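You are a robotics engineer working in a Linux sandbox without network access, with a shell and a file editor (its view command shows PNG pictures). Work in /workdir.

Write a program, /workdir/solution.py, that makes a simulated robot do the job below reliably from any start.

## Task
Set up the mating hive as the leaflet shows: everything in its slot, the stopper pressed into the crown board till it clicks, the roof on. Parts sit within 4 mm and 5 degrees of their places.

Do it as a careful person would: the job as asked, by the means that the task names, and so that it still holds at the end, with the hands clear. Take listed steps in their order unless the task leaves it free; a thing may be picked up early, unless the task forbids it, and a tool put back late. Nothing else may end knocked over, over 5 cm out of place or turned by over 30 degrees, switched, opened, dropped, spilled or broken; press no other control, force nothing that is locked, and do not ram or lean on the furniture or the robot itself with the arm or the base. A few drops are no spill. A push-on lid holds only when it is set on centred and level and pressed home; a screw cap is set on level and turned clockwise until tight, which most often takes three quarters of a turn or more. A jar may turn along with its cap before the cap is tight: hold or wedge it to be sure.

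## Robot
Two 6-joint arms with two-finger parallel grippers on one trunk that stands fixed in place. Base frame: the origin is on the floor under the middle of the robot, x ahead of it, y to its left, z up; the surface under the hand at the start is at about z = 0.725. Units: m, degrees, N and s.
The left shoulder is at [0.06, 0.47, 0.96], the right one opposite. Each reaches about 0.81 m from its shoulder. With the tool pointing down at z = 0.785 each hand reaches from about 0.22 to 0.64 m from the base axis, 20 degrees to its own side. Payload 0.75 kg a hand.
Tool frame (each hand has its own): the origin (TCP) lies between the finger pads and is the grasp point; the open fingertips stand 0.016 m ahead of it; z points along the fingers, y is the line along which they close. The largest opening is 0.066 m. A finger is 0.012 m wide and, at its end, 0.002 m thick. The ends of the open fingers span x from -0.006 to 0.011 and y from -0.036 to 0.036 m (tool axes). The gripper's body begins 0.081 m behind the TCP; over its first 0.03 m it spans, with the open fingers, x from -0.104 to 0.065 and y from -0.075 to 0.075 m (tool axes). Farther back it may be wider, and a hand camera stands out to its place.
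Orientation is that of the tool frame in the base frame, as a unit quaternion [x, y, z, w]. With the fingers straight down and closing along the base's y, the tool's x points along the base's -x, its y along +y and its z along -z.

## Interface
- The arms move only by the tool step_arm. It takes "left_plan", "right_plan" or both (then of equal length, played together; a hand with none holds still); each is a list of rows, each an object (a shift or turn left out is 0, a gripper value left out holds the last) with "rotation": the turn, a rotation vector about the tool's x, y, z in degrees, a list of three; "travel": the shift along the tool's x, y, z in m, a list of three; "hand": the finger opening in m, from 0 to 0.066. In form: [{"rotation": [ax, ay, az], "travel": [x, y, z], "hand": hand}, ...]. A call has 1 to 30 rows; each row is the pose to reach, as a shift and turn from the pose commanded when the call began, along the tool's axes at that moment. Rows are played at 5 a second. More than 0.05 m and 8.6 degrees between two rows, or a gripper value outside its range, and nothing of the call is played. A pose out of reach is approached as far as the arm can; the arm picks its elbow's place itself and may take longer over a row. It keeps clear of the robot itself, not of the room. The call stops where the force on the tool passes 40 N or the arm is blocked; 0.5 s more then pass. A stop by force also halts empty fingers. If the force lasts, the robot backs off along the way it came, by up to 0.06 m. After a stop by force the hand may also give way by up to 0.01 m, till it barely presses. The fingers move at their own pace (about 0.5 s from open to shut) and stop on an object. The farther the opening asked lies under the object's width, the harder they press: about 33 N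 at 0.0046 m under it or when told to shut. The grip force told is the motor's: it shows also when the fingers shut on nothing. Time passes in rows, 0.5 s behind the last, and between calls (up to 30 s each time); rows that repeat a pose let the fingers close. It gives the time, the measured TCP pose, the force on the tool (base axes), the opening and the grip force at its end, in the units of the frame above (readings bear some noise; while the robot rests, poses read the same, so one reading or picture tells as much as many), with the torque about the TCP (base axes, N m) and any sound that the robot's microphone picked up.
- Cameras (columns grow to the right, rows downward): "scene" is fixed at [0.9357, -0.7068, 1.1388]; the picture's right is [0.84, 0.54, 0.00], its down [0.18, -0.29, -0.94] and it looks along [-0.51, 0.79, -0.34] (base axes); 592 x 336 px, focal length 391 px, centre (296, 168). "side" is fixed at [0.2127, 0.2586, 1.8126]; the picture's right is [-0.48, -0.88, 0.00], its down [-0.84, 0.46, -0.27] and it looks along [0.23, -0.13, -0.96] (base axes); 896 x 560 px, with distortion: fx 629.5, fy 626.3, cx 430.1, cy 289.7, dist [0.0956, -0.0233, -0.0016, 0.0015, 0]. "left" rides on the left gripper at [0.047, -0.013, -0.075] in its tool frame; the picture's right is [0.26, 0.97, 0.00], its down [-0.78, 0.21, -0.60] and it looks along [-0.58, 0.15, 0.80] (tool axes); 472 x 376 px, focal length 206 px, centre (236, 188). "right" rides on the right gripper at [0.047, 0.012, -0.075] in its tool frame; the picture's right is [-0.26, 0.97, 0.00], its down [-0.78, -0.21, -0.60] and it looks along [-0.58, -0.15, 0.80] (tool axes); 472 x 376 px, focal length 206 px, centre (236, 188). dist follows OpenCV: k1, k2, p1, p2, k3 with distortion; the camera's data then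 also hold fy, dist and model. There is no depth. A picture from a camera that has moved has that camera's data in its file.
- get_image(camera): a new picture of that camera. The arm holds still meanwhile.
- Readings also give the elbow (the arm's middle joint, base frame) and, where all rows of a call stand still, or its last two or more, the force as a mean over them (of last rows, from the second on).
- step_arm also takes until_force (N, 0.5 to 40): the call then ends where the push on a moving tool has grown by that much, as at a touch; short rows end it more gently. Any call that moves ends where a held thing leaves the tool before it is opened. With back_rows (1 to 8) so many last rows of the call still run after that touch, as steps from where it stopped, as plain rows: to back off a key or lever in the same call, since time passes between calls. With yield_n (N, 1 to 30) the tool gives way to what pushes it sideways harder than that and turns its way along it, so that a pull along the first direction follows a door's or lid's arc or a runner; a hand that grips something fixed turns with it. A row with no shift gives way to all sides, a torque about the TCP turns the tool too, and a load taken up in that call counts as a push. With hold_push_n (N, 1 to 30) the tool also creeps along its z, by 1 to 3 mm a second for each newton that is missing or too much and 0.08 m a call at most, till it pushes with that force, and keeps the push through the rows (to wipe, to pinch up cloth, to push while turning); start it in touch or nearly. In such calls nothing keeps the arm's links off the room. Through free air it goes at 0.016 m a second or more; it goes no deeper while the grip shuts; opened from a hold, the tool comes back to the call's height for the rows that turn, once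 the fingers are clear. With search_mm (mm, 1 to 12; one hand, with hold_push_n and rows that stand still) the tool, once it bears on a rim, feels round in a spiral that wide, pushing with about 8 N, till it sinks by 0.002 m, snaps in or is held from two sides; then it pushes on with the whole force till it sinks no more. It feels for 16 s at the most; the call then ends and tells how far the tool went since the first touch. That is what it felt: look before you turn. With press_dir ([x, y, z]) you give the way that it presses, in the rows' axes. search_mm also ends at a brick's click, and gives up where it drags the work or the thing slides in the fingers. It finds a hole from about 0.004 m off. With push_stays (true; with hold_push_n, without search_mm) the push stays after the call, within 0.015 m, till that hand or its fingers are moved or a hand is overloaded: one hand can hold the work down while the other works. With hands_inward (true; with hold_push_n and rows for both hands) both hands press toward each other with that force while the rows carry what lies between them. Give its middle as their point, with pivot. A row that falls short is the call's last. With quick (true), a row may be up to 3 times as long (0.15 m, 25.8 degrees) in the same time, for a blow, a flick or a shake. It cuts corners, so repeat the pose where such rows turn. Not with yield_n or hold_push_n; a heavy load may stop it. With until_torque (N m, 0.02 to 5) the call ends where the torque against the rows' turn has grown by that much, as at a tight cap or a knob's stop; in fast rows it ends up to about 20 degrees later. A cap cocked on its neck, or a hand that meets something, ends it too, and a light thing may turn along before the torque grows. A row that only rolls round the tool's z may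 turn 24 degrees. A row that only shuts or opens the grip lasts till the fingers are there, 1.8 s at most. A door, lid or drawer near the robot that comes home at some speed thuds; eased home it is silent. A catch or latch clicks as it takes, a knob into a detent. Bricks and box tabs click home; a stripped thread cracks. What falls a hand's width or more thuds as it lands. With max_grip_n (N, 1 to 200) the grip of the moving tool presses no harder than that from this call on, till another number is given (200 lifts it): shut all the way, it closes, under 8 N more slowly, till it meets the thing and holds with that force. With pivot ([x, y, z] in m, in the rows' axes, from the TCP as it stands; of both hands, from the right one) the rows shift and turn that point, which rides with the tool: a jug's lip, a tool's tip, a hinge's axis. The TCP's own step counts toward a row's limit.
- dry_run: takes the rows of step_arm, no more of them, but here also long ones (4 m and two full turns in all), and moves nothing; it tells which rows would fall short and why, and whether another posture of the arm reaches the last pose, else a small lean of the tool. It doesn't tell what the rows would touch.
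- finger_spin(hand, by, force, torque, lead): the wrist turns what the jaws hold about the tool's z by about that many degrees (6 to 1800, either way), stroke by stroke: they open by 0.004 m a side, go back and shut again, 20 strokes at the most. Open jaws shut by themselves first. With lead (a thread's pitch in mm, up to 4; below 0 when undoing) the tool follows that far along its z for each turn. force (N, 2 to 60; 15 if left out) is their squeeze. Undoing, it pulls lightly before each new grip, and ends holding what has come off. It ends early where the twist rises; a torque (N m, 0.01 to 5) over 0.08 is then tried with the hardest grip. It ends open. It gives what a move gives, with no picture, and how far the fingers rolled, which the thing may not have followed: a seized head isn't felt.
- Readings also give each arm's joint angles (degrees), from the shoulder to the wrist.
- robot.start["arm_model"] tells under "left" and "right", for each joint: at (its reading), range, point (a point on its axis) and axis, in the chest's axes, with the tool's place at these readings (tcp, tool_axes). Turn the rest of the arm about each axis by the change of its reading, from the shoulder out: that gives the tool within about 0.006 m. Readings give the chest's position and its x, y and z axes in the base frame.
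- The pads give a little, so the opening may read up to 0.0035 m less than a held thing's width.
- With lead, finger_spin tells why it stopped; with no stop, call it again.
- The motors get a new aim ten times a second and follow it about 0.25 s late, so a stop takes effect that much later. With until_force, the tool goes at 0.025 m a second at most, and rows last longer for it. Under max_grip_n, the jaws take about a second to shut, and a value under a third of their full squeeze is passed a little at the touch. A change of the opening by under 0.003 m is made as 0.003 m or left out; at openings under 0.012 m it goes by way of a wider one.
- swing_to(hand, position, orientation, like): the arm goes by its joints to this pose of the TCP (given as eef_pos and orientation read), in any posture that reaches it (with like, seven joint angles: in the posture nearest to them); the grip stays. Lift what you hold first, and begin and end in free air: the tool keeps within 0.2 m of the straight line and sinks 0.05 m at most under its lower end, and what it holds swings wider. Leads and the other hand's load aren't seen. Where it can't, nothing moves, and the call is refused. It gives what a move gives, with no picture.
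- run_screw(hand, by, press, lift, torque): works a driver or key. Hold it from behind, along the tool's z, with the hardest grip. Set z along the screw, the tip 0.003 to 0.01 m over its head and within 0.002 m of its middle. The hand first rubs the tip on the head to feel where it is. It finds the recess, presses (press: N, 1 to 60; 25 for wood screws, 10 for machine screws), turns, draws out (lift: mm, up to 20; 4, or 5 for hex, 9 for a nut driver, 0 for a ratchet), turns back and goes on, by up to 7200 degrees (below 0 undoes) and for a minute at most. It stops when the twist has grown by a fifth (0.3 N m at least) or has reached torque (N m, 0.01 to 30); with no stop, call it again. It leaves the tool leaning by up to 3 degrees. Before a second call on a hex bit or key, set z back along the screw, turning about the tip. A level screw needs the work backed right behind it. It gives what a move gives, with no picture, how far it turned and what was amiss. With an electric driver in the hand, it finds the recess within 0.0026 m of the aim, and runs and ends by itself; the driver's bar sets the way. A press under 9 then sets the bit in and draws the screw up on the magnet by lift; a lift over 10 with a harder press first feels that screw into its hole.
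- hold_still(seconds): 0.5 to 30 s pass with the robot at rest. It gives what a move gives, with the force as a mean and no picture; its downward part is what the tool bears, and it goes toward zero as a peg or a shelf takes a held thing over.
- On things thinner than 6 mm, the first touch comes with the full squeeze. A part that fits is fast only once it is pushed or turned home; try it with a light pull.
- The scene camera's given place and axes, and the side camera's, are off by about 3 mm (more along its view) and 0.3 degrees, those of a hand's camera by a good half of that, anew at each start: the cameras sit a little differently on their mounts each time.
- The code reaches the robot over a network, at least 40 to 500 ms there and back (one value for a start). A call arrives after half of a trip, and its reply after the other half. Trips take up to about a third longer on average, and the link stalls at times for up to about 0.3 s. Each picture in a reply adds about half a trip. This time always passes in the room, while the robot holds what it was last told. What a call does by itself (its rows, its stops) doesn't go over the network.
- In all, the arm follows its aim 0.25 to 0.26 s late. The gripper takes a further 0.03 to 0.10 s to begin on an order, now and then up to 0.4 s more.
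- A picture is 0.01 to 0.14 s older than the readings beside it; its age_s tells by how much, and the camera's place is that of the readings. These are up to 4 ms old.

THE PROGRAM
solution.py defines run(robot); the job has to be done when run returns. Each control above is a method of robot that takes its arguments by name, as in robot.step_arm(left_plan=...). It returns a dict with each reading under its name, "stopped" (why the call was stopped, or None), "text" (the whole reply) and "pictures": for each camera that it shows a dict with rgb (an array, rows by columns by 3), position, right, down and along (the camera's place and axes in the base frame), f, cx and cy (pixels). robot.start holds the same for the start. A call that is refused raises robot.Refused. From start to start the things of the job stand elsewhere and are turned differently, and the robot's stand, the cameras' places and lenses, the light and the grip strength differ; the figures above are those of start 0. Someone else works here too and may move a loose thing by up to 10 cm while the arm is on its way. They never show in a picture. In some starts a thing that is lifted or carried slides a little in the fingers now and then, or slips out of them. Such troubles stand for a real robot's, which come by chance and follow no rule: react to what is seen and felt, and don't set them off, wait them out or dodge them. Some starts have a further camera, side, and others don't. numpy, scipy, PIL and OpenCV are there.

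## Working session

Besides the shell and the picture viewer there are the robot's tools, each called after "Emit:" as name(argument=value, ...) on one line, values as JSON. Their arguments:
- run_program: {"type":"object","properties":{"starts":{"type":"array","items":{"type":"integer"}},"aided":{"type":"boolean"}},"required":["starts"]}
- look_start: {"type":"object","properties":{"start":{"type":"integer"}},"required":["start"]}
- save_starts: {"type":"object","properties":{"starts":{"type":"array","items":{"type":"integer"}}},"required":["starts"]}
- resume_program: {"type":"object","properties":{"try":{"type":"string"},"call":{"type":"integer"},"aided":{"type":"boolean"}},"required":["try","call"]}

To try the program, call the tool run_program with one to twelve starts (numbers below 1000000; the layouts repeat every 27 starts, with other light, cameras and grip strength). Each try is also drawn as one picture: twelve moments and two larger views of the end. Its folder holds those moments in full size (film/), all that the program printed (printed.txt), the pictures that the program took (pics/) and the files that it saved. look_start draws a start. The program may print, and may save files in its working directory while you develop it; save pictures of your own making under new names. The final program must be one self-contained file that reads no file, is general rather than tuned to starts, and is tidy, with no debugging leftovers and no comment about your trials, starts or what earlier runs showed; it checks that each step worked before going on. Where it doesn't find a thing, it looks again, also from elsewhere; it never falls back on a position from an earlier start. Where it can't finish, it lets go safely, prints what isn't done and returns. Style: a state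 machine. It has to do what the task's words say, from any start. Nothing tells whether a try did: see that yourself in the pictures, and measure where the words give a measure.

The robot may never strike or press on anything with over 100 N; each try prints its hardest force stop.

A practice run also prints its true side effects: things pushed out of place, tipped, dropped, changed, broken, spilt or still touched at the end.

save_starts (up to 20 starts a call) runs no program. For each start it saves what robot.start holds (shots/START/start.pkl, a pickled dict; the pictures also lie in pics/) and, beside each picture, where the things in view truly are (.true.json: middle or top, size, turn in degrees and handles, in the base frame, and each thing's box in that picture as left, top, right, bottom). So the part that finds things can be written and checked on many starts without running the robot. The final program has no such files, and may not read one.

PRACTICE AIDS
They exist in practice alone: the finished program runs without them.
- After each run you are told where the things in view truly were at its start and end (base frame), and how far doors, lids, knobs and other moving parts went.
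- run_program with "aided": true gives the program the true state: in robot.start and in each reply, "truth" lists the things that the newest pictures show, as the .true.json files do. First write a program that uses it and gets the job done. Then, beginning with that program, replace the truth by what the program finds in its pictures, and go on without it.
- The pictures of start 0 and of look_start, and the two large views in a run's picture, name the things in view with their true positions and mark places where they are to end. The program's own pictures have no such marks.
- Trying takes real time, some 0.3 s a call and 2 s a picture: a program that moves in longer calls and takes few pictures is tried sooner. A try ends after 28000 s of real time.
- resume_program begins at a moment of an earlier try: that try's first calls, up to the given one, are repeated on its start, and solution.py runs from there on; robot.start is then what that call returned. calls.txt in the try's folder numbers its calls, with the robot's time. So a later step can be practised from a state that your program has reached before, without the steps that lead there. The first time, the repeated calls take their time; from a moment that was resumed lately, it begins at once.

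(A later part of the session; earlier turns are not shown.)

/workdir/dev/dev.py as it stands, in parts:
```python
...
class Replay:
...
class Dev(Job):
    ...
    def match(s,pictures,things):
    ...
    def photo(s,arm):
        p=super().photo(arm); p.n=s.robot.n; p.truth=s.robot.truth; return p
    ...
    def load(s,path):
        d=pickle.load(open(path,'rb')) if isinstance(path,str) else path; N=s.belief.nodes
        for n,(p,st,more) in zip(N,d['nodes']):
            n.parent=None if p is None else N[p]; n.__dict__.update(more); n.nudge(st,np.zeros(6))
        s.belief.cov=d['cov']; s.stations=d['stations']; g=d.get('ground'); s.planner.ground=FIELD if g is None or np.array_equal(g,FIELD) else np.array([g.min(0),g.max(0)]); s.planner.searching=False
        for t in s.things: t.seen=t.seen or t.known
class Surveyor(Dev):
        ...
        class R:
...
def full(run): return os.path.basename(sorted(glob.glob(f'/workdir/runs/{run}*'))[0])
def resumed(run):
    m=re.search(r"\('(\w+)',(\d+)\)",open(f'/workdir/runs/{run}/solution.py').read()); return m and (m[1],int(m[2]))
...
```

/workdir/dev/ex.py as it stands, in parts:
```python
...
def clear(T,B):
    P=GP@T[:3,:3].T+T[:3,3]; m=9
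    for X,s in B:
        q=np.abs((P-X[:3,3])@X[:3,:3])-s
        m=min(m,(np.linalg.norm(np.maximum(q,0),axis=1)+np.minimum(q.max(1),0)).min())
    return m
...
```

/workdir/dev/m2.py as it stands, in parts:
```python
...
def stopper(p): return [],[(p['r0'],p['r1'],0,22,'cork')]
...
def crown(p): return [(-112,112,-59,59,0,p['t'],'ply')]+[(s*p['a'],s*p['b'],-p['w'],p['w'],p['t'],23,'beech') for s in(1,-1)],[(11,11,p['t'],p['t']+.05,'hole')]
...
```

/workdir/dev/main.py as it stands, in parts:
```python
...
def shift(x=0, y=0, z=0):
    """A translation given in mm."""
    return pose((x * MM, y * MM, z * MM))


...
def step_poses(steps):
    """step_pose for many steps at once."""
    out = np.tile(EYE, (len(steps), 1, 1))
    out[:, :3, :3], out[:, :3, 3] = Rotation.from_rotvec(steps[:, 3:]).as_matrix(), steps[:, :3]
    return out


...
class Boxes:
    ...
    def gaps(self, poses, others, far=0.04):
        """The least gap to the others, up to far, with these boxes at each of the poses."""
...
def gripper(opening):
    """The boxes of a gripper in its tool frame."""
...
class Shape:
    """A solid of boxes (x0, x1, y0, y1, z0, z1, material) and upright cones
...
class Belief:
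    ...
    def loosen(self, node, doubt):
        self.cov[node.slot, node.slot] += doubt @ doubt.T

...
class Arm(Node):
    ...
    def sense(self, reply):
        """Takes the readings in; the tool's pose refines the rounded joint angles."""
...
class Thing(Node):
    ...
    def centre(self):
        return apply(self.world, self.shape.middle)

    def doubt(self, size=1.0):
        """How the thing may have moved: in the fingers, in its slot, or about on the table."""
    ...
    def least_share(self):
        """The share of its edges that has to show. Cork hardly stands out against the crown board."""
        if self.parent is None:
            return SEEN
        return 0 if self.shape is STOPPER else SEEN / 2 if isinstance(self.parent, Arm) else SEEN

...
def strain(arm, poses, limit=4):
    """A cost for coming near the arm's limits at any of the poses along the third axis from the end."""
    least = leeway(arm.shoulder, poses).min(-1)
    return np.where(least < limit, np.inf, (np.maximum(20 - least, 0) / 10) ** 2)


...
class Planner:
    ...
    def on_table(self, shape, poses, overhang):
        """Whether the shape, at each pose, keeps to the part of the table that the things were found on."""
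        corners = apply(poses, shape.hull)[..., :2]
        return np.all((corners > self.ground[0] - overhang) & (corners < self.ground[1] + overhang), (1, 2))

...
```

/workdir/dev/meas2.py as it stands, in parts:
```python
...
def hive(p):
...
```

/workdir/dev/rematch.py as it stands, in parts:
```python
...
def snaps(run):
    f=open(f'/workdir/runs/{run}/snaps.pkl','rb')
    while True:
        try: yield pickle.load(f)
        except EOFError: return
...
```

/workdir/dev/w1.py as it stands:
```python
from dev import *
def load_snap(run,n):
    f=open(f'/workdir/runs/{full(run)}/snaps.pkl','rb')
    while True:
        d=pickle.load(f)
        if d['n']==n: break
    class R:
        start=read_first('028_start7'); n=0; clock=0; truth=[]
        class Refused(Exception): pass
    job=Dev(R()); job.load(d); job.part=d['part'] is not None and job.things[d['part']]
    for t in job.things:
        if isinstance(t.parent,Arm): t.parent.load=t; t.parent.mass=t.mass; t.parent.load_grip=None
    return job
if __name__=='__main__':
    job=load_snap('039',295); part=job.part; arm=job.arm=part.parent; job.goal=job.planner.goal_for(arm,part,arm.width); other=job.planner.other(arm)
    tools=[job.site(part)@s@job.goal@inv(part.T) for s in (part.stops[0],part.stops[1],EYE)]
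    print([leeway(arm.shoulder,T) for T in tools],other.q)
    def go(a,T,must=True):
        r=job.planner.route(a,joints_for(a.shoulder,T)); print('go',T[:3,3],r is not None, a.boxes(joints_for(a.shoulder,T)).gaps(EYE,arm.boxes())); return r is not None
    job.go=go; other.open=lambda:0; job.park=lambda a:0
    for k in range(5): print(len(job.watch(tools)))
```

```bash
cd /workdir/dev; awk '/Taking the stopper/{f=1} f' /workdir/runs/044_start15/log.txt | cut -c1-200 | head -70; for r in 044_start16 044_start17 044_start18 043_start1 043_start3 043_start9 043_start12; do echo == $r; awk '/Taking the stopper/{f=1} /Taking the hive roof/{f=0} f' /workdir/runs/$r/log.txt | grep -v "   width" | cut -c1-190; done
```

```text
Taking the stopper
 474   990s take right stopper tilt 0 q [  11.   42.   88.    0.   50. -157.] w 26.0
 477  1002s match r holder 0.75/499 holder 0.89/120 stoppe 0.73/36  0.5s holder[-3. -2.  0.] y-0 t0/0 holder[-5. -1.  0.] y-1 t0/0
 480  1007s match r stoppe 0.55/53  0.1s stoppe[-3. -1.  0.] y-0 t0/0
 483  1014s    lower True [-0.4  0.7 -1.2] miss 0.9 F [-4.4 -1.1  1. ]
 484  1016s    width 24.2
 487  1020s match r stoppe 0.69/36  0.1s stoppe[-4. -0.  1.] y-1 t2/0
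 492  1034s match rl stoppe 0.23/37 hive 0.72/329 board 0.42/187 | off [ 2.6  3.2 33.4] [ 0.6 -0.8  0.5]  0.9s stoppe[-4.  3.  0.] y+0 t1/2 hive[-7.  3.  0.] y+1 t0/0
 496  1043s    lower True [ 0.4 -0.4  1.2] miss 0.8 F [-0.6 -0.5 -2.7]
 498  1043s match rl stoppe 0.51/29 hive 0.72/300 board 0.45/153 | off [-4.   1.2 13.8] [-0.1  0.5 -0. ]  0.6s stoppe[-2.  4.  3.] y+0 t1/3 hive[-7.  5.  0.] y+1 t0/0
 502  1048s match rl stoppe 0.58/28 hive 0.71/295 board 0.44/166 | off [-3.   1.  10.7] [ 0.2  3.3 -0. ]  0.7s stoppe[-1.  4.  5.] y+0 t3/3 hive[-7.  5.  0.] y+1 t0/0
 507  1055s match rl stoppe 0.23/29 hive 0.71/290 board 0.44/176 | off [ 0.6  1.  11.2] [0.2 1.6 0.2]  0.7s stoppe[-1.  4.  4.] y+0 t2/1 hive[-7.  5.  0.] y+1 t0/0
 511  1060s match rl stoppe 0.23/29 hive 0.71/291 board 0.41/162 | off [-0.3  0.5  9.8] [ 0.  -0.9 -0. ]  0.7s stoppe[-2.  3.  3.] y+0 t1/3 hive[-6.  6.  0.] y+1 t0/0
 514  1068s    lower False [3.8 0.2 4.7] miss 4.5 F [-2. -6.  8.]
 516  1068s match rl stoppe 0.54/18 hive 0.72/314 board 0.54/158 | off [-2.6 -0.8  5.3] [-0.2 -6.3 -0.6]  0.7s stoppe[-3.  2.  2.] y+0 t6/11 hive[-8.  4.  0.] y+1 t0/0
 523  1078s match rl stoppe 0.26/29 hive 0.73/315 board 0.53/175 | off [0.9 0.6 7.9] [ 0.8  0.3 -0.1]  0.7s stoppe[-4.  2.  3.] y-0 t1/5 hive[-7.  3.  0.] y+1 t0/0
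 529  1091s    lower False [1.3 0.7 5.6] miss 2.6 F [ 0.5 -1.4  8.9]
 531  1091s match rl stoppe 0.40/19 hive 0.73/317 board 0.51/181 | off [-1.3 -2.2  7. ] [ 0.1 -1.  -0.1]  0.7s stoppe[-5.  1.  2.] y-0 t1/4 hive[-8.  2.  0.] y+1 t0/0
 538  1101s match rl stoppe 0.29/20 hive 0.75/302 board 0.49/179 | off [-1.1 -2.1 13.4] [-0.2 -3.6  0. ]  0.7s stoppe[-4.  0.  3.] y-0 t4/3 hive[-7.  1.  0.] y+1 t0/0
 542  1106s match rl stoppe 0.41/14 hive 0.74/287 board 0.56/178 | off [-0.8 -1.3 11.3] [ 0.1  0.6 -0. ]  0.7s stoppe[-4.  0.  5.] y-0 t1/1 hive[-7.  1.  0.] y+1 t0/0
 546  1115s    lower False [ 4.1 -1.2  4.5] miss 4.7 F [ 0.1 -2.2  8.6]
 548  1115s match rl stoppe 0.35/20 hive 0.72/292 board 0.57/176 | off [-4.  -0.7  5.6] [-0.1  3.8 -0.5]  0.6s stoppe[-4.  0.  4.] y-1 t4/10 hive[-6.  1.  0.] y+1 t0/0
 555  1125s match rl stoppe 0.40/26 hive 0.73/311 board 0.53/162 | off [ 1.2 -2.3  9.7] [-0.3  2.4 -0. ]  0.7s stoppe[-3. -0.  4.] y-0 t2/14 hive[-6.  1.  0.] y+1 t0/0
 561  1138s    lower False [ 3.9 -0.4  3.8] miss 4.3 F [3.  1.8 7.9]
 563  1138s match rl stoppe 0.49/13 hive 0.72/314 board 0.52/155 | off [-2.9 -0.8  5.4] [-0.4 -2.  -0.2]  0.7s stoppe[-4.  0.  3.] y-0 t2/16 hive[-7.  1.  0.] y+1 t0/0
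 566  1142s match rl stoppe 0.56/23 hive 0.73/312 board 0.55/171 | off [-0.3 -0.8 10.6] [ 0.6  4.8 -0.1]  0.7s stoppe[-2. -1.  5.] y-0 t5/15 hive[-6.  1.  0.] y+1 t0/0
 571  1152s    lower False [ 4.4 -1.2  2.9] miss 4.8 F [3.2 2.5 7.5]
 573  1152s match rl stoppe 0.36/17 hive 0.72/307 board 0.54/159 | off [-4.  -0.2  5.5] [-0.4 -0.2 -0.3]  0.7s stoppe[-1. -1.  4.] y-0 t0/24 hive[-6.  1.  0.] y+1 t0/0
 580  1163s match rl stoppe 0.30/29 hive 0.76/290 board 0.50/190 | off [ 2.5 -0.9 11.5] [0.3 1.6 0.2]  0.7s stoppe[-1. -1.  5.] y-1 t2/24 hive[-7.  1.  0.] y+1 t0/0
 583  1166s match rl stoppe 0.38/25 hive 0.73/303 board 0.49/169 | off [ 1.1 -1.8 10.5] [-0.2  0.3 -0. ]  0.7s stoppe[-0. -1.  6.] y-1 t0/26 hive[-6.  1.  0.] y+1 t0/0
 586  1174s    lower False [ 4.9 -0.6  4.8] miss 5.6 F [-2.9 -5.9 11.1]
 588  1174s match rl stoppe 0.24/29 hive 0.74/291 board 0.51/169 | off [-3.8 -1.1  6.9] [-0.5  0.3 -0.7]  0.7s stoppe[ 0. -1.  5.] y-1 t1/29 hive[-7.  1.  0.] y+1 t0/0
Trouble: the stopper does not go in
 591  1180s match r stoppe 0.08/26  0.1s stoppe[ 2. -2. -0.] y+3 t1/27
 596  1192s match rl stoppe 0.13/30 hive 0.70/412 board 0.55/278 | off [ 2.5 -6.  38.4] [-1.7 -2.4  0.3]  1.0s stoppe[-6. -2.  0.] y+3 t3/27 hive[-10.   1.   0.] y+1 t0/0
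 599  1200s    lower True [0.4 0.7 1.5] miss 1.0 F [0.9 1.8 1.3]
 601  1200s match rl stoppe 0.18/26 hive 0.70/373 board 0.58/256 | off [ 0.9 -1.6 11.1] [ 0.6  1.3 -0.1]  0.8s stoppe[-8. -3.  0.] y+4 t1/24 hive[-11.   0.   0.] y+1 t0/0
 604  1208s    lower False [-1.   1.   4.5] miss 2.2 F [-3.6 -4.9 13.2]
 606  1208s match rl stoppe 0.25/29 hive 0.70/391 board 0.56/200 | off [ 4.7 -3.9  7.3] [-1.9 -3.3  0. ]  0.8s stoppe[-10.  -2.   0.] y+4 t4/26 hive[-12.  -0.   0.] y+1 t0/0
 611  1215s match rl stoppe 0.53/19 hive 0.70/404 board 0.60/174 | off [ 0.9 -1.1  8.3] [ 0.1 -0.1  0.2]  0.8s stoppe[-9. -3.  1.] y+4 t0/22 hive[-12.  -0.   0.] y+1 t0/0
 616  1225s    lower False [0.4 0.5 5.3] miss 2.0 F [-5.5 -8.9 11.2]
 618  1225s match rl stoppe 0.47/20 hive 0.70/402 board 0.60/179 | off [ 0.7 -2.3  9.4] [-0.5 -1.3 -0.2]  0.8s stoppe[-10.  -3.   3.] y+4 t1/22 hive[-12.  -1.   0.] y+1 t0/0
 625  1236s match rl stoppe 0.27/22 hive 0.70/393 board 0.62/184 | off [ 1.1 -2.9 10.9] [ 0.1 -0.3 -0.2]  0.6s stoppe[-10.  -4.   4.] y+5 t0/21 hive[-13.  -1.   0.] y+1 t0/0
 630  1246s    lower False [1.1 1.3 7. ] miss 3.1 F [-1.3 -3.1 17.2]
 632  1246s match rl stoppe 0.43/19 hive 0.70/405 board 0.62/174 | off [ 0.8 -3.2  9.1] [-0.9 -0.3 -0. ]  0.8s stoppe[-10.  -4.   3.] y+5 t1/20 hive[-12.  -1.   0.] y+1 t0/0
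 638  1255s match rl stoppe 0.35/21 hive 0.68/371 board 0.58/177 | off [ 0.7 -1.5 10.1] [-0.1  0.3  0.2]  0.8s stoppe[-9. -3.  4.] y+5 t0/20 hive[-12.  -1.   0.] y+1 t0/0
 644  1267s    lower False [1.2 1.7 7.6] miss 3.5 F [-4.7 -8.2 12. ]
 646  1267s match rl stoppe 0.39/18 hive 0.70/384 board 0.64/187 | off [ 0.8 -2.7  9.1] [-1.2 -1.1  0.1]  0.9s stoppe[-10.  -3.   3.] y+6 t2/20 hive[-12.  -1.   0.] y+0 t0/0
 649  1271s match rl stoppe 0.32/21 hive 0.67/375 board 0.59/175 | off [ 1.1 -0.9 10. ] [ 0.1  0.8 -0.1]  0.7s stoppe[-10.  -3.   4.] y+5 t1/18 hive[-12.  -1.   0.] y+0 t0/0
 652  1278s    lower False [1.2 2.4 7.3] miss 4.0 F [-0.3  0.9 16. ]
 654  1278s match rl stoppe 0.35/17 hive 0.70/390 board 0.65/189 | off [ 1.  -3.3  9.2] [-1.3 -0.4  0.1]  0.8s stoppe[-10.  -4.   3.] y+6 t1/19 hive[-12.  -1.   0.] y+0 t0/0
 660  1287s match rl stoppe 0.22/20 hive 0.68/382 board 0.61/186 | off [ 1.7 -1.2  9.8] [-0.1 -0.   0.1]  0.8s stoppe[-10.  -3.   4.] y+6 t0/18 hive[-12.  -1.   0.] y+0 t0/0
 663  1294s    lower False [0.9 2.4 7. ] miss 3.8 F [ 0.8  2.8 16.3]
 665  1294s match rl stoppe 0.33/19 hive 0.70/385 board 0.63/182 | off [ 0.9 -3.7  8.9] [-1.5 -0.2  0.2]  0.8s stoppe[-10.  -3.   3.] y+6 t2/18 hive[-12.  -1.   0.] y+0 t0/0
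Trouble: the stopper does not go in
 668  1301s match r stoppe 0.25/16  0.1s stoppe[-9. -3.  4.] y+6 t3/18
Laying it where it is easier to take
Trouble: no place to lay the stopper
 670  1303s match r stoppe 0.25/16  0.1s stoppe[-10.  -3.   3.] y+6 t4/18
Laying it where it is easier to take
Trouble: no place to lay the stopper
 671  1303s match r stoppe 0.26/14  0.1s stoppe[-10.  -3.   2.] y+6 t5/18
Laying it where it is easier to take
Trouble: no place to lay the stopper
 672  1303s match r stoppe 0.27/13  0.1s stoppe[-10.  -3.   2.] y+6 t5/18
Laying it where it is easier to take
Trouble: no place to lay the stopper
 673  1303s match r stoppe 0.28/14  0.1s stoppe[-10.  -4.   2.] y+6 t5/18
Laying it where it is easier to take
Trouble: no place to lay the stopper
== 044_start16
Taking the stopper
 524  1109s take right stopper tilt 45 q [  14.   33.  129.   62.   51. -158.] w 26.0
 527  1118s match r holder 0.74/94 stoppe 0.78/59  0.2s holder[-3. -1.  0.] y-1 t0/0 stoppe[-5. -1.  0.] y+90 t0/0
 530  1123s match r stoppe 0.67/73  0.1s stoppe[-3. -2.  0.] y+86 t0/0
 534  1128s match r stoppe 0.73/74  0.1s stoppe[-3. -2.  0.] y+85 t0/0
 536  1133s    lower True [0.3 0.3 1.3] miss 0.7 F [2.  0.2 0.5]
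 540  1139s match r stoppe 0.77/43  0.1s stoppe[-3. -1.  1.] y+85 t0/0
 545  1157s match rl stoppe 0.57/73 hive 0.60/391 board 0.48/315 | off [ 0.9  3.6 36.7] [ 0.9  1.1 -0.2]  0.8s stoppe[-3. -3.  1.] y+85 t1/0 hive[-3. -3.  0.] y-0 t0/0
 552  1181s    lower True [ 0.4 -1.4 -3.8] miss 2.1 F [ 0.2 -0.7  0.6]
 554  1181s match rl stoppe 0.53/49 hive 0.57/392 board 0.46/228 | off [1.9 1.  6.4] [-0.5 -0.7  0. ]  0.8s stoppe[-2. -2.  0.] y+86 t1/2 hive[-3. -3.  0.] y-1 t0/0
 561  1195s    lower False [0.5 0.  3.4] miss 1.4 F [-4.4 -7.7 -1. ]
 563  1195s match rl stoppe 0.58/33 hive 0.58/383 board 0.48/234 | off [0.6 1.6 5.5] [-0.3 -0.6 -0.1]  0.8s stoppe[-3. -2.  0.] y+85 t1/1 hive[-3. -3.  0.] y-0 t0/0
 570  1205s match rl stoppe 0.47/68 hive 0.57/400 board 0.43/294 | off [-0.5  2.5 14.9] [ 0.9  0.9 -0.1]  0.9s stoppe[-2. -2. -0.] y+86 t1/1 hive[-2. -3.  0.] y-0 t0/0
 576  1213s match rl stoppe 0.41/65 hive 0.55/408 board 0.42/298 | off [ 0.9  0.1 10.2] [0.6 1.9 0.1]  0.9s stoppe[-2. -3.  0.] y+83 t2/3 hive[-2. -4.  0.] y-0 t0/0
 581  1226s    lower True [-0.1  1.   0.8] miss 1.1 F [ 4.7  8.7 -2.3]
 583  1226s match rl stoppe 0.60/28 hive 0.55/410 board 0.44/271 | off [ 0.8 -1.2  3.1] [-0.   0.6 -0.3]  0.9s stoppe[-2. -3.  0.] y+82 t1/2 hive[-2. -3.  0.] y-0 t0/0
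   [586] heard: snap
   [588] right hand out of reach, approached as far as the arm can: row 1 (row 1: the arm is stretched; short by 0.0 m and 4.0 degrees)
 596  1249s match rl stoppe 0.54/66 hive 0.54/463 board 0.52/358 | off [ 0.4 -0.6 -0.9] [ 2.9  4.2 -1.4]  1.0s stoppe[-1. -3. -1.] y+81 t5/0 hive[-1. -2.  0.] y-0 t0/0
== 044_start17
Taking the stopper
 427   797s take right stopper tilt 15 q [ 22.  18. 144.  12.  32.  14.] w 26.0
 429   801s match r holder 0.64/46 stoppe 0.80/34  0.1s holder[-1.  2.  0.] y-0 t0/0 stoppe[-2.  2.  0.] y+38 t0/0
 432   806s match r stoppe 0.74/36  0.1s stoppe[-2.  3.  0.] y+38 t0/0
 434   810s    lower True [0.3 0.5 0.9] miss 0.7 F [1.8 0.7 2.2]
 438   816s match r stoppe 0.60/23  0.1s stoppe[-3.  2.  1.] y+38 t1/1
 443   831s match rl stoppe 0.45/28 hive 0.64/387 board 0.55/196 | off [ 0.1  3.  34.1] [0.4 0.5 0.2]  0.9s stoppe[-5.  2.  1.] y+39 t1/1 hive[-5.  2.  0.] y-0 t0/0
 446   838s    lower True [ 0.5 -0.6  1. ] miss 0.8 F [ 0.6 -0.1  2.1]
 448   838s match rl stoppe 0.28/27 hive 0.63/368 board 0.55/195 | off [-0.1  0.4 10.3] [-0.3  0.  -0. ]  0.9s stoppe[-4.  4.  0.] y+39 t0/2 hive[-5.  3.  0.] y-0 t0/0
 453   847s    lower True [0.1 0.  0.3] miss 0.2 F [0.3 0.3 1.8]
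 455   847s match rl stoppe 0.37/13 hive 0.64/351 board 0.57/192 | off [ 0.2 -0.6  1.8] [-0.4 -0.3 -0. ]  1.0s stoppe[-4.  5. -0.] y+39 t0/2 hive[-4.  4.  0.] y-0 t0/0
   [458] heard: snap
 467   866s match rl stoppe 0.52/27 hive 0.64/428 board 0.58/239 | off [-0.2 -0.4 -0.2] [-0.6 -0.6  0.3]  1.0s stoppe[-3.  3. -0.] y+39 t1/0 hive[-4.  3.  0.] y-0 t0/0
== 044_start18
Taking the stopper
 519   977s take right stopper tilt 30 q [ 14.  53.  71.  36.  41. 105.] w 26.0
 521   982s match r holder 0.58/474 stoppe 0.70/44  0.3s holder[-1. -8.  0.] y-0 t0/0 stoppe[-0. -7.  0.] y-72 t0/0
 524   986s match r stoppe 0.60/37  0.1s stoppe[-1. -7.  0.] y-72 t0/0
 528   993s    lower True [-0.6  0.  -1.1] miss 0.7 F [-1.3 -0.5  0.9]
 532   998s match r stoppe 0.68/20  0.1s stoppe[ 0. -6. -1.] y-73 t0/0
 538  1021s match rl stoppe 0.45/30 hive 0.67/406 board 0.52/261 | off [ 4.8 -2.3 34.2] [-0.2 -0.5  0.6]  1.2s stoppe[ 3. -5.  0.] y-73 t1/0 hive[ 3. -6.  0.] y-1 t0/0
 541  1027s    lower True [0.3 0.5 1.1] miss 0.8 F [0.4 0.1 1.1]
 543  1027s match rl stoppe 0.18/19 hive 0.66/395 board 0.53/220 | off [-0.4  0.6 11.1] [0.  0.  0.2]  0.8s stoppe[ 2. -5.  0.] y-74 t0/0 hive[ 3. -6.  0.] y-1 t0/0
 547  1034s    lower True [-0.1 -0.6  0.8] miss 0.7 F [-2.4 -2.9  3.4]
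 549  1034s match rl stoppe 0.40/9 hive 0.69/395 board 0.55/250 | off [-0.2  0.7  2.7] [ 0.5  2.5 -0. ]  0.7s stoppe[ 3. -5. -0.] y-74 t3/0 hive[ 3. -7.  0.] y-1 t0/0
 563  1056s match rl stoppe 0.48/45 hive 0.69/541 board 0.62/365 | off [-0.5  0.2  2.4] [-0.5  2.1  1. ]  0.9s stoppe[ 3. -6.  0.] y-73 t2/0 hive[ 3. -7.  0.] y-1 t0/0
   [568] heard: snap
== 043_start1
Taking the stopper
 540   973s take right stopper tilt 30 q [15. 41. 99. -2. 71. -2.] w 26.0
 542   978s match r holder 0.63/466 holder 0.73/140 stoppe 0.67/46  0.3s holder[ 3. -2.  0.] y+0 t0/0 holder[ 2. -1.  0.] y+0 t0/0
 545   982s match r stoppe 0.78/38  0.1s stoppe[ 2. -1.  0.] y+10 t0/0
 548   988s    lower True [-0.3 -0.2 -0.3] miss 0.4 F [1.9 0.5 1.4]
 552   993s match r stoppe 0.69/20  0.1s stoppe[ 2. -1.  1.] y+10 t0/1
 557  1008s match rl stoppe 0.34/12 hive 0.65/454 board 0.63/231 | off [ 0.9  0.9 35.6] [-1.7 -0.2  0.2]  0.9s stoppe[ 0. -0.  1.] y+11 t2/1 hive[ 0. -1.  0.] y+0 t0/0
 560  1015s    lower True [-0.4 -0.2  0.1] miss 0.5 F [ 5.7  6.2 -2.1]
 562  1015s match rl stoppe 0.48/9 hive 0.62/342 board 0.62/207 | off [ 0.5 -0.   9.8] [-2.6 -0.  -0.2]  0.7s stoppe[-0.  0. -0.] y+11 t3/2 hive[ 0. -1.  0.] y+0 t0/0
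 565  1021s    lower True [-0.9  0.5  0.3] miss 1.1 F [3.  3.8 1.9]
 567  1021s match rl stoppe 0.44/9 hive 0.65/327 board 0.65/201 | off [ 1.  -0.5  1.4] [-1.8  0.   0.3]  0.7s stoppe[ 0.  1. -1.] y+10 t2/4 hive[0. 0. 0.] y+0 t0/0
   [570] heard: snap
 579  1041s match rl stoppe 0.45/16 hive 0.65/433 board 0.61/276 | off [ 0.9 -0.2  0.1] [-1.6 -0.1  0.1]  0.9s stoppe[0. 1. 0.] y+10 t2/0 hive[-0.  0.  0.] y+0 t0/0
== 043_start3
Taking the stopper
 478   882s take right stopper tilt 30 q [  7.  40.  99.  49.  23. -79.] w 26.0
 481   891s match r holder 0.75/298 stoppe 0.80/58  0.3s holder[ 3. -1.  0.] y+0 t0/0 stoppe[ 6. -1.  0.] y-26 t0/0
 484   896s match r stoppe 0.75/75  0.1s stoppe[ 6. -1.  0.] y-27 t0/0
 487   902s    lower True [-0.6 -0.8  0.2] miss 1.1 F [-3.4 -0.3  2.1]
 491   907s match r stoppe 0.75/43  0.1s stoppe[ 6. -1.  1.] y-27 t1/1
 497   924s match rl stoppe 0.50/65 hive 0.61/370 board 0.52/296 | off [-2.4 -3.5 29.8] [-0.1  0.3  0.5]  0.7s stoppe[ 2. -2. -0.] y-27 t0/1 hive[ 2. -2.  0.] y-0 t0/0
 501   931s    lower True [ 0.3 -0.4 -0.9] miss 0.7 F [ 2.7  6.7 -1.3]
 503   931s match rl stoppe 0.32/47 hive 0.64/363 board 0.50/243 | off [ 1.4 -0.7  8.9] [-0.4 -0.1  0. ]  0.7s stoppe[ 2. -2. -0.] y-27 t0/1 hive[ 1. -2.  0.] y-0 t0/0
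 505   936s    lower True [0.2 0.5 0.5] miss 0.6 F [-0.5  0.9  1.3]
 507   936s match rl stoppe 0.51/19 hive 0.66/379 board 0.52/223 | off [0.7 0.8 2.7] [ 0.  -0.3  0.1]  0.6s stoppe[ 2. -2.  1.] y-27 t0/2 hive[ 1. -2.  0.] y-0 t0/0
   [510] heard: snap
 519   955s match rl stoppe 0.59/65 hive 0.70/514 board 0.60/305 | off [-0.1  0.5  0.9] [-1.4  0.5  0.9]  0.8s stoppe[ 1. -2.  1.] y-26 t2/0 hive[ 2. -2.  0.] y-0 t0/0
== 043_start9
Taking the stopper
 816  1279s take right stopper tilt 45 q [ 54.  38. 116. -36.  64. 158.] w 26.0
 819  1288s match r holder 0.75/8 stoppe 0.73/66  0.1s holder[-1. -1.  0.] y+0 t0/0 stoppe[-2. -1.  0.] y-20 t0/0
 822  1292s match r stoppe 0.61/73  0.1s stoppe[-1. -2.  0.] y-22 t0/0
 826  1299s    lower True [ 0.7 -0.1  0.2] miss 0.8 F [ 1.4  2.5 -4.1]
 830  1304s match r stoppe 0.47/42  0.1s stoppe[-1. -1.  1.] y-22 t2/1
 835  1319s match rl stoppe 0.48/60 hive 0.53/430 board 0.52/357 | off [ 3.1  1.4 31.9] [-0.7 -0.1  0.2]  0.7s stoppe[-1. -0.  1.] y-23 t1/2 hive[-2.  0.  0.] y-1 t0/0
 838  1325s    lower True [0.7 0.5 1. ] miss 1.1 F [0.8 0.7 1.5]
 840  1325s match rl stoppe 0.39/57 hive 0.54/383 board 0.53/300 | off [ 0.9  0.8 10.4] [-0.9 -0.6  0.3]  0.6s stoppe[-1.  1.  0.] y-23 t1/1 hive[-2.  1.  0.] y-1 t0/0
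 845  1333s    lower True [-0.2  0.1 -0.3] miss 0.3 F [-2.9 -3.7  2. ]
 847  1333s match rl stoppe 0.42/31 hive 0.51/302 board 0.57/256 | off [ 1.6 -1.5  2. ] [-0.9 -0.7  0.2]  0.6s stoppe[-2. -1. -0.] y-22 t1/0 hive[-2.  0.  0.] y-1 t0/0
   [850] heard: snap
 859  1350s match rl stoppe 0.35/58 hive 0.54/507 board 0.58/353 | off [ 0.9  3.9 -2.4] [-0.6 -2.2  0. ]  0.6s stoppe[ 1.  3. -2.] y-21 t2/0 hive[-1.  1.  0.] y-1 t0/0
== 043_start12
Taking the stopper
 788  1540s take right stopper tilt 30 q [ 31.  46.  87. -13.  75. -19.] w 26.0
 791  1552s match r holder 0.65/539 holder 0.64/57 stoppe 0.65/48  0.4s holder[-5.  2.  0.] y+0 t0/0 holder[-5.  1.  0.] y+0 t0/0
 794  1557s match r stoppe 0.79/37  0.1s stoppe[-4.  2.  0.] y-77 t0/0
 801  1572s    lower True [ 0.1  1.  -0.3] miss 1.1 F [0.3 0.6 1.7]
 805  1578s match r stoppe 0.77/20  0.1s stoppe[-4.  2.  0.] y-76 t0/1
 810  1598s match rl stoppe 0.49/41 hive 0.64/488 board 0.63/242 | off [-0.6 -1.  43.7] [1.3 1.7 0.4]  0.6s stoppe[-5.  1. -0.] y-76 t2/1 hive[-5.  1.  0.] y-0 t0/0
 814  1608s    lower True [-0.   0.3  1.4] miss 0.6 F [-0.9 -2.   1.3]
 816  1608s match rl stoppe 0.34/23 hive 0.58/438 board 0.55/226 | off [-0.1  0.1 11.8] [ 0.2  0.1 -0.1]  0.6s stoppe[-5.  1. -0.] y-76 t0/1 hive[-5.  2.  0.] y-0 t0/0
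 819  1615s    lower True [ 1.3 -0.1 -0.5] miss 1.4 F [3.7 3.5 5.4]
 821  1615s match rl stoppe 0.43/13 hive 0.57/422 board 0.58/222 | off [0.5 1.  1.6] [0.6 0.3 0. ]  0.7s stoppe[-6.  1. -0.] y-76 t1/1 hive[-6.  1.  0.] y-0 t0/0
   [824] heard: snap
 833  1640s match rl stoppe 0.51/36 hive 0.59/521 board 0.56/310 | off [ 0.8 -1.5  1. ] [-0.6  0.2  0.4]  0.5s stoppe[-8.  1.  1.] y-76 t1/0 hive[-7.  1.  0.] y-0 t0/0
```

```bash
cd /workdir/dev; cat rematch.py; cat calls.py | head -30; cat edit.py; cat build.sh
```

```text
# rematch.py RUN n0 n1 [chain]: runs the recorded matches again with the present code
from dev import *
def snaps(run):
    f=open(f'/workdir/runs/{run}/snaps.pkl','rb')
    while True:
        try: yield pickle.load(f)
        except EOFError: return
def rematch(run,n0,n1,chain=False):
    name=full(run); r=Replay(name); R=resumed(name); calls=[x for x in r.L[1:] if not isinstance(x[2],str)]; base=R[1] if R else 0
    os.system('rm -rf /tmp/rp'); os.makedirs('/tmp/rp'); os.chdir('/tmp/rp'); job=Dev(r); job.snap=lambda *a:None; last=None
    for S in snaps(name):
        if not n0<=S['n']<=n1: continue
        N=job.belief.nodes
        if last is None or not chain or [x[0] for x in S['nodes']]!=[x[0] for x in last['nodes']]:
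            job.load(S)
            for t in job.things:
                if last and isinstance(t.parent,Arm) and t.grips: job.belief.reset(t,t.at_pads(spread(2, 0.4, 2, 0.8, 3.5, 0.6)))
        else:
            for k in range(last['n'],S['n']):
                if calls[k-base][0]!='get_image':
                    for a in job.arms: a.sense(calls[k-base][2])
            for t in (job.things[k] for k in S['things']):
                if isinstance(t.parent,Arm): job.belief.loosen(t,t.doubt(0.3))
                if t is job.hive: job.belief.loosen(t,t.doubt(0.2))
        last=S; pics=[]; job.part=None if S['part'] is None else job.things[S['part']]
        for n in S['pics']:
            _,a,rep=calls[n-1-base]; r.n=n; r.truth=rep.get('truth') or r.truth; arm=job.arms[a['camera']=='right']
            arm.call=lambda *x,**k:rep; pics.append(job.photo(arm))
        job.match(pics,[job.things[k] for k in S['things']])
    return job
if __name__=='__main__': rematch(sys.argv[1],int(sys.argv[2]),int(sys.argv[3]),len(sys.argv)>4)
# calls.py RUN n0 n1 [names]
from dev import *
def stream(run):
    f=open(f'/workdir/runs/{full(run)}/log.pkl','rb')
    while True:
        try: yield pickle.load(f)
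        except EOFError: return
if __name__=='__main__':
    R=resumed(full(sys.argv[1])); n=(R[1] if R else 0)-1; n0,n1=map(int,sys.argv[2:4]); names=sys.argv[4:]
    for name,a,r in stream(sys.argv[1]):
        if isinstance(r,str): print('   refused',r); continue
        n+=1
        if n>n1: break
        if n<n0: continue
        tr=[(u['name'][:8],u['centre'],u['yaw'],u['tilt']) for u in r.get('truth') or () if any(x in u['name'] for x in names)]
        if name=='get_image': print(n,'pic',a['camera'],tr); continue
        side='left' if 'left_plan' in a or a.get('hand')=='left' else 'right'; plan=a.get(side+'_plan',[{}])
        print(n,'%.1f'%r['clock'],name[:5],side[0],len(plan),(np.array(plan[-1].get('travel',[0,0,0]))*1000).round(0),np.round(plan[-1].get('rotation',[0,0,0]),0),plan[-1].get('hand',''),'->',r[side+'_eef_pos'],'F',r[side+'_ft_force'],'w',r[side+'_width'],r[side+'_grasp_force'],tr,(r['stopped'] or '')[:60])
def edit(p,*pairs):
    p='/workdir/dev/'+p; s=open(p).read()
    for a,b in pairs:
        assert s.count(a)==1,(p,a,s.count(a))
        s=s.replace(a,b)
    open(p,'w').write(s)
#!/bin/bash
cat /workdir/dev/src/[a-z]_*.py > /workdir/dev/main.py
```

```bash
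cd /workdir/dev; cat > k5.py <<'E'
# stopper strategies on recorded runs
from rematch import *
import io, contextlib
def seq(run):
    out=[]
    for S in snaps(run):
        st=[i for i,x in enumerate(S['nodes'])]
        out.append(S)
    return out
def trial(run,shape,mode,cache={}):
    name=full(run)
    if name not in cache:
        cache.clear(); r=Replay(name); cache[name]=(r,seq(name))
    r,SS=cache[name]; R=resumed(name); calls=[x for x in r.L[1:] if not isinstance(x[2],str)]; base=R[1] if R else 0
    job=Dev(r); job.stopper.shape=shape; main.STOPPER=shape; st=job.stopper; k_st=job.things.index(st); last=None; res=[]
    i_st=job.belief.nodes.index(st)
    for S in SS:
        par=S['nodes'][i_st][0]
        if par is None or not isinstance(job.belief.nodes[par],Arm):
            if last: break
            continue
        if last is None: job.load(S); T0=job.stopper.T
        else:
            for k in range(last['n'],S['n']):
                if calls[k-base][0]!='get_image':
                    for a in job.arms: a.sense(calls[k-base][2])
            job.belief.loosen(job.hive,job.hive.doubt(0.2))
        things=[job.things[k] for k in S['things']]
        if last is not None:
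            if mode==0 or mode==2 and len(res)==1 or mode==3: job.belief.loosen(st,st.doubt(0.3 if mode!=3 else 0.05))
            else: things=[t for t in things if t is not st]
        last=S; pics=[]; job.part=st
        for n in S['pics']:
            _,a,rep=calls[n-1-base]; r.n=n; r.truth=rep.get('truth') or r.truth; arm=job.arms[a['camera']=='right']
            arm.call=lambda *x,**k:rep; pics.append(job.photo(arm))
        Job.match(job,pics,things)
        tr={u['name']:u for u in r.truth}
        if 'stopper' in tr and 'crown board' in tr and len(res):
            e=(st.centre()-job.crown.centre())-(np.array(tr['stopper']['centre'])-tr['crown board']['centre']); res.append(e*1000)
        else: res.append(None)
        if len(res)>3: break
    return res[1:]
old=main.STOPPER
new=Shape([], [(11.5,13.5,0,19,'cork'),(13.5,12.8,19,22,'cork')], solid=[(-12,12,-12,12,0,22)])
os.system('rm -rf /tmp/k5'); os.makedirs('/tmp/k5'); os.chdir('/tmp/k5')
tot={}
for run in sys.argv[1:]:
    print(run)
    for nm,sh in (('old',old),('new',new)):
        for mode in (0,1,2):
            res=trial(run,sh,mode)
            print('  ',nm,mode,' '.join(str(e.round(1)) for e in res if e is not None))
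            tot.setdefault((nm,mode),[]).extend(np.linalg.norm(e[:2]) for e in res[1:] if e is not None)
for k,v in tot.items(): print(k,'rms %.2f max %.2f'%(np.sqrt(np.mean(np.square(v))),max(v)))
E
python3 k5.py 044_start15 044_start16 044_start17 044_start18 043_start12 043_start3 043_start9 2>&1 | tail -60
```

```text
044_start15
   old 0 [ 0.6 -0.4 -0.2] [ 3.1 -0.2  2.2] [ 3.7 -0.7  4.1]
   old 1 [-0.8 -0.1 -1.9] [-0.8  0.8 -2.1] [-1.1  0.8 -1.5]
   old 2 [ 0.6 -0.4 -0.2] [ 0.6  0.5 -0.5] [0.3 0.5 0.2]
   new 0 [ 0.9 -0.6  0.7] [ 3.  -0.3  2.6] [ 3.7 -1.   5. ]
   new 1 [-0.8 -0.2 -1.3] [-0.8  0.7 -1.5] [-1.1  0.6 -0.8]
   new 2 [ 0.9 -0.6  0.7] [0.8 0.3 0.5] [0.5 0.3 1.2]
044_start16
   old 0 [-0.6  0.3  0.1] [ 0.2  0.8 -0.1] [0.5 1.2 0. ]
   old 1 [ 0.3  1.6 -0.7] [ 1.   2.  -0.8] [ 1.6  2.8 -0.7]
   old 2 [-0.6  0.3  0.1] [0.2 0.7 0.1] [0.8 1.5 0.1]
   new 0 [-0.5  0.5  0. ] [ 0.4  1.1 -0.3] [ 0.6  1.4 -0.1]
   new 1 [ 0.4  1.8 -0.9] [ 1.2  2.2 -1. ] [ 1.4  2.7 -0.6]
   new 2 [-0.5  0.5  0. ] [ 0.2  0.9 -0.1] [0.7 1.6 0.2]
044_start17
   old 0 [-0.4 -0.3  1.1] [0.5 0.1 0.1] [ 0.6  0.1 -0.5]
   old 1 [-0.1 -0.4 -0.3] [ 0.6 -0.  -0.6] [ 0.4  0.1 -0.6]
   old 2 [-0.4 -0.3  1.1] [0.4 0.1 0.7] [0.1 0.2 0.7]
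   new 0 [ 0.4 -0.6  0.7] [ 1.  -0.1 -0.2] [ 0.5  0.2 -0.9]
   new 1 [ 0.  -0.7  0.3] [ 0.7 -0.3 -0.1] [ 0.5 -0.2 -0. ]
   new 2 [ 0.4 -0.6  0.7] [ 1.  -0.1  0.3] [ 0.8 -0.1  0.3]
044_start18
   old 0 [0.  0.6 0.3] [-0.2  0.3  0.1] [ 0.6  1.6 -1.2]
   old 1 [ 0.3  0.6 -3.4] [ 0.   0.2 -3.5] [ 0.4  1.4 -4.3]
   old 2 [0.  0.6 0.3] [-0.3  0.2  0.1] [ 0.1  1.5 -0.6]
   new 0 [-0.1  0.1  0.1] [-0.5 -0.2 -0.2] [ 0.   1.  -1.2]
   new 1 [ 0.3  0.5 -1.3] [ 0.   0.1 -1.4] [ 0.4  1.3 -2.1]
   new 2 [-0.1  0.1  0.1] [-0.5 -0.2 -0. ] [-0.1  1.  -0.7]
043_start12
   old 0 [ 1.  -0.4 -0.3] [ 1.1 -0.7 -0.4] [-0.2 -0.6 -0.6]
   old 1 [ 0.9 -0.5 -0.2] [ 0.8 -0.9 -0.2] [-0.5 -0.9 -0.7]
   old 2 [ 1.  -0.4 -0.3] [ 0.9 -0.8 -0.5] [-0.4 -0.8 -1. ]
   new 0 [ 0.8 -0.4 -0.1] [ 0.8 -0.7 -0.2] [-0.5 -0.7 -0.5]
   new 1 [ 0.9 -0.4  1.8] [ 0.7 -0.8  1.7] [-0.6 -0.7  1.2]
   new 2 [ 0.8 -0.4 -0.1] [ 0.7 -0.8 -0.3] [-0.5 -0.8 -0.8]
043_start3
   old 0 [ 0.   0.8 -0.6] [ 0.4  0.3 -0.4] [0.4 0.5 0.4]
   old 1 [ 1.5  2.1 -1.8] [ 2.1  1.5 -1.5] [ 2.   1.8 -0.7]
   old 2 [ 0.   0.8 -0.6] [ 0.6  0.3 -0.4] [0.6 0.6 0.3]
   new 0 [-0.1  0.6 -0.3] [ 0.3  0.2 -0.3] [0.3 0.6 0.1]
   new 1 [ 1.4  2.  -1.6] [ 1.9  1.4 -1.3] [ 1.9  1.7 -0.5]
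   new 2 [-0.1  0.6 -0.3] [ 0.4  0.2 -0.2] [0.4 0.5 0.5]
043_start9
   old 0 [0.5 0.1 0.7] [ 0.7  0.9 -0.1] [-0.4 -1.6 -0.7]
   old 1 [0.8 0.3 0.5] [0.8 1.  0.4] [ 0.6  0.  -0.4]
   old 2 [0.5 0.1 0.7] [0.4 0.6 0.6] [ 0.4 -0.2 -0.3]
   new 0 [0.8 0.4 0.5] [0.7 1.  0.1] [ 0.  -0.8 -0.9]
   new 1 [0.9 0.5 0.4] [0.8 1.2 0.3] [ 0.8  0.3 -0.5]
   new 2 [0.8 0.4 0.5] [0.7 1.  0.3] [ 0.7  0.1 -0.6]
('old', 0) rms 1.63 max 3.81
('old', 1) rms 1.67 max 3.18
('old', 2) rms 0.90 max 1.73
('new', 0) rms 1.57 max 3.88
('new', 1) rms 1.66 max 3.11
('new', 2) rms 0.95 max 1.75
```

```bash
cd /workdir/dev; cat > m2.py <<'E'
from w1 import *
job=load_snap('044_start15',668); part=job.part; arm=part.parent; P=job.planner
print(inv(part.T).round(3),arm.width,P.ground)
held,room,rest=part.T,P.room(part),part.rests[0]
spots = step_poses(P.rng.uniform((0.3, -0.52, TABLE, 0, 0, -math.pi), (0.58, 0.52, TABLE, 0, 0, math.pi), (2500, 6))) @ rest
spots = spots[P.on_table(part.shape, spots, 0.01)]; print(len(spots))
tools = spots @ inv(held)
cost = strain(arm, np.stack([tools, tools @ shift(z=-BACK_OFF), shift(z=60) @ tools], 1)); print(np.isfinite(cost).sum())
g=gripper(min(arm.width + 2 * RELEASE, WIDE)).gaps(tools, room, 0.008); print(g.max())
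E
python3 m2.py
```

```text
[[-0.    1.   -0.02 -0.  ]
 [ 0.99  0.01  0.17 -0.01]
 [ 0.17 -0.02 -0.99  0.01]
 [ 0.    0.    0.    1.  ]] 0.0229 [[ 0.23 -0.48]
 [ 0.81  0.45]]
2243
1005
-0.004682777486962636
```

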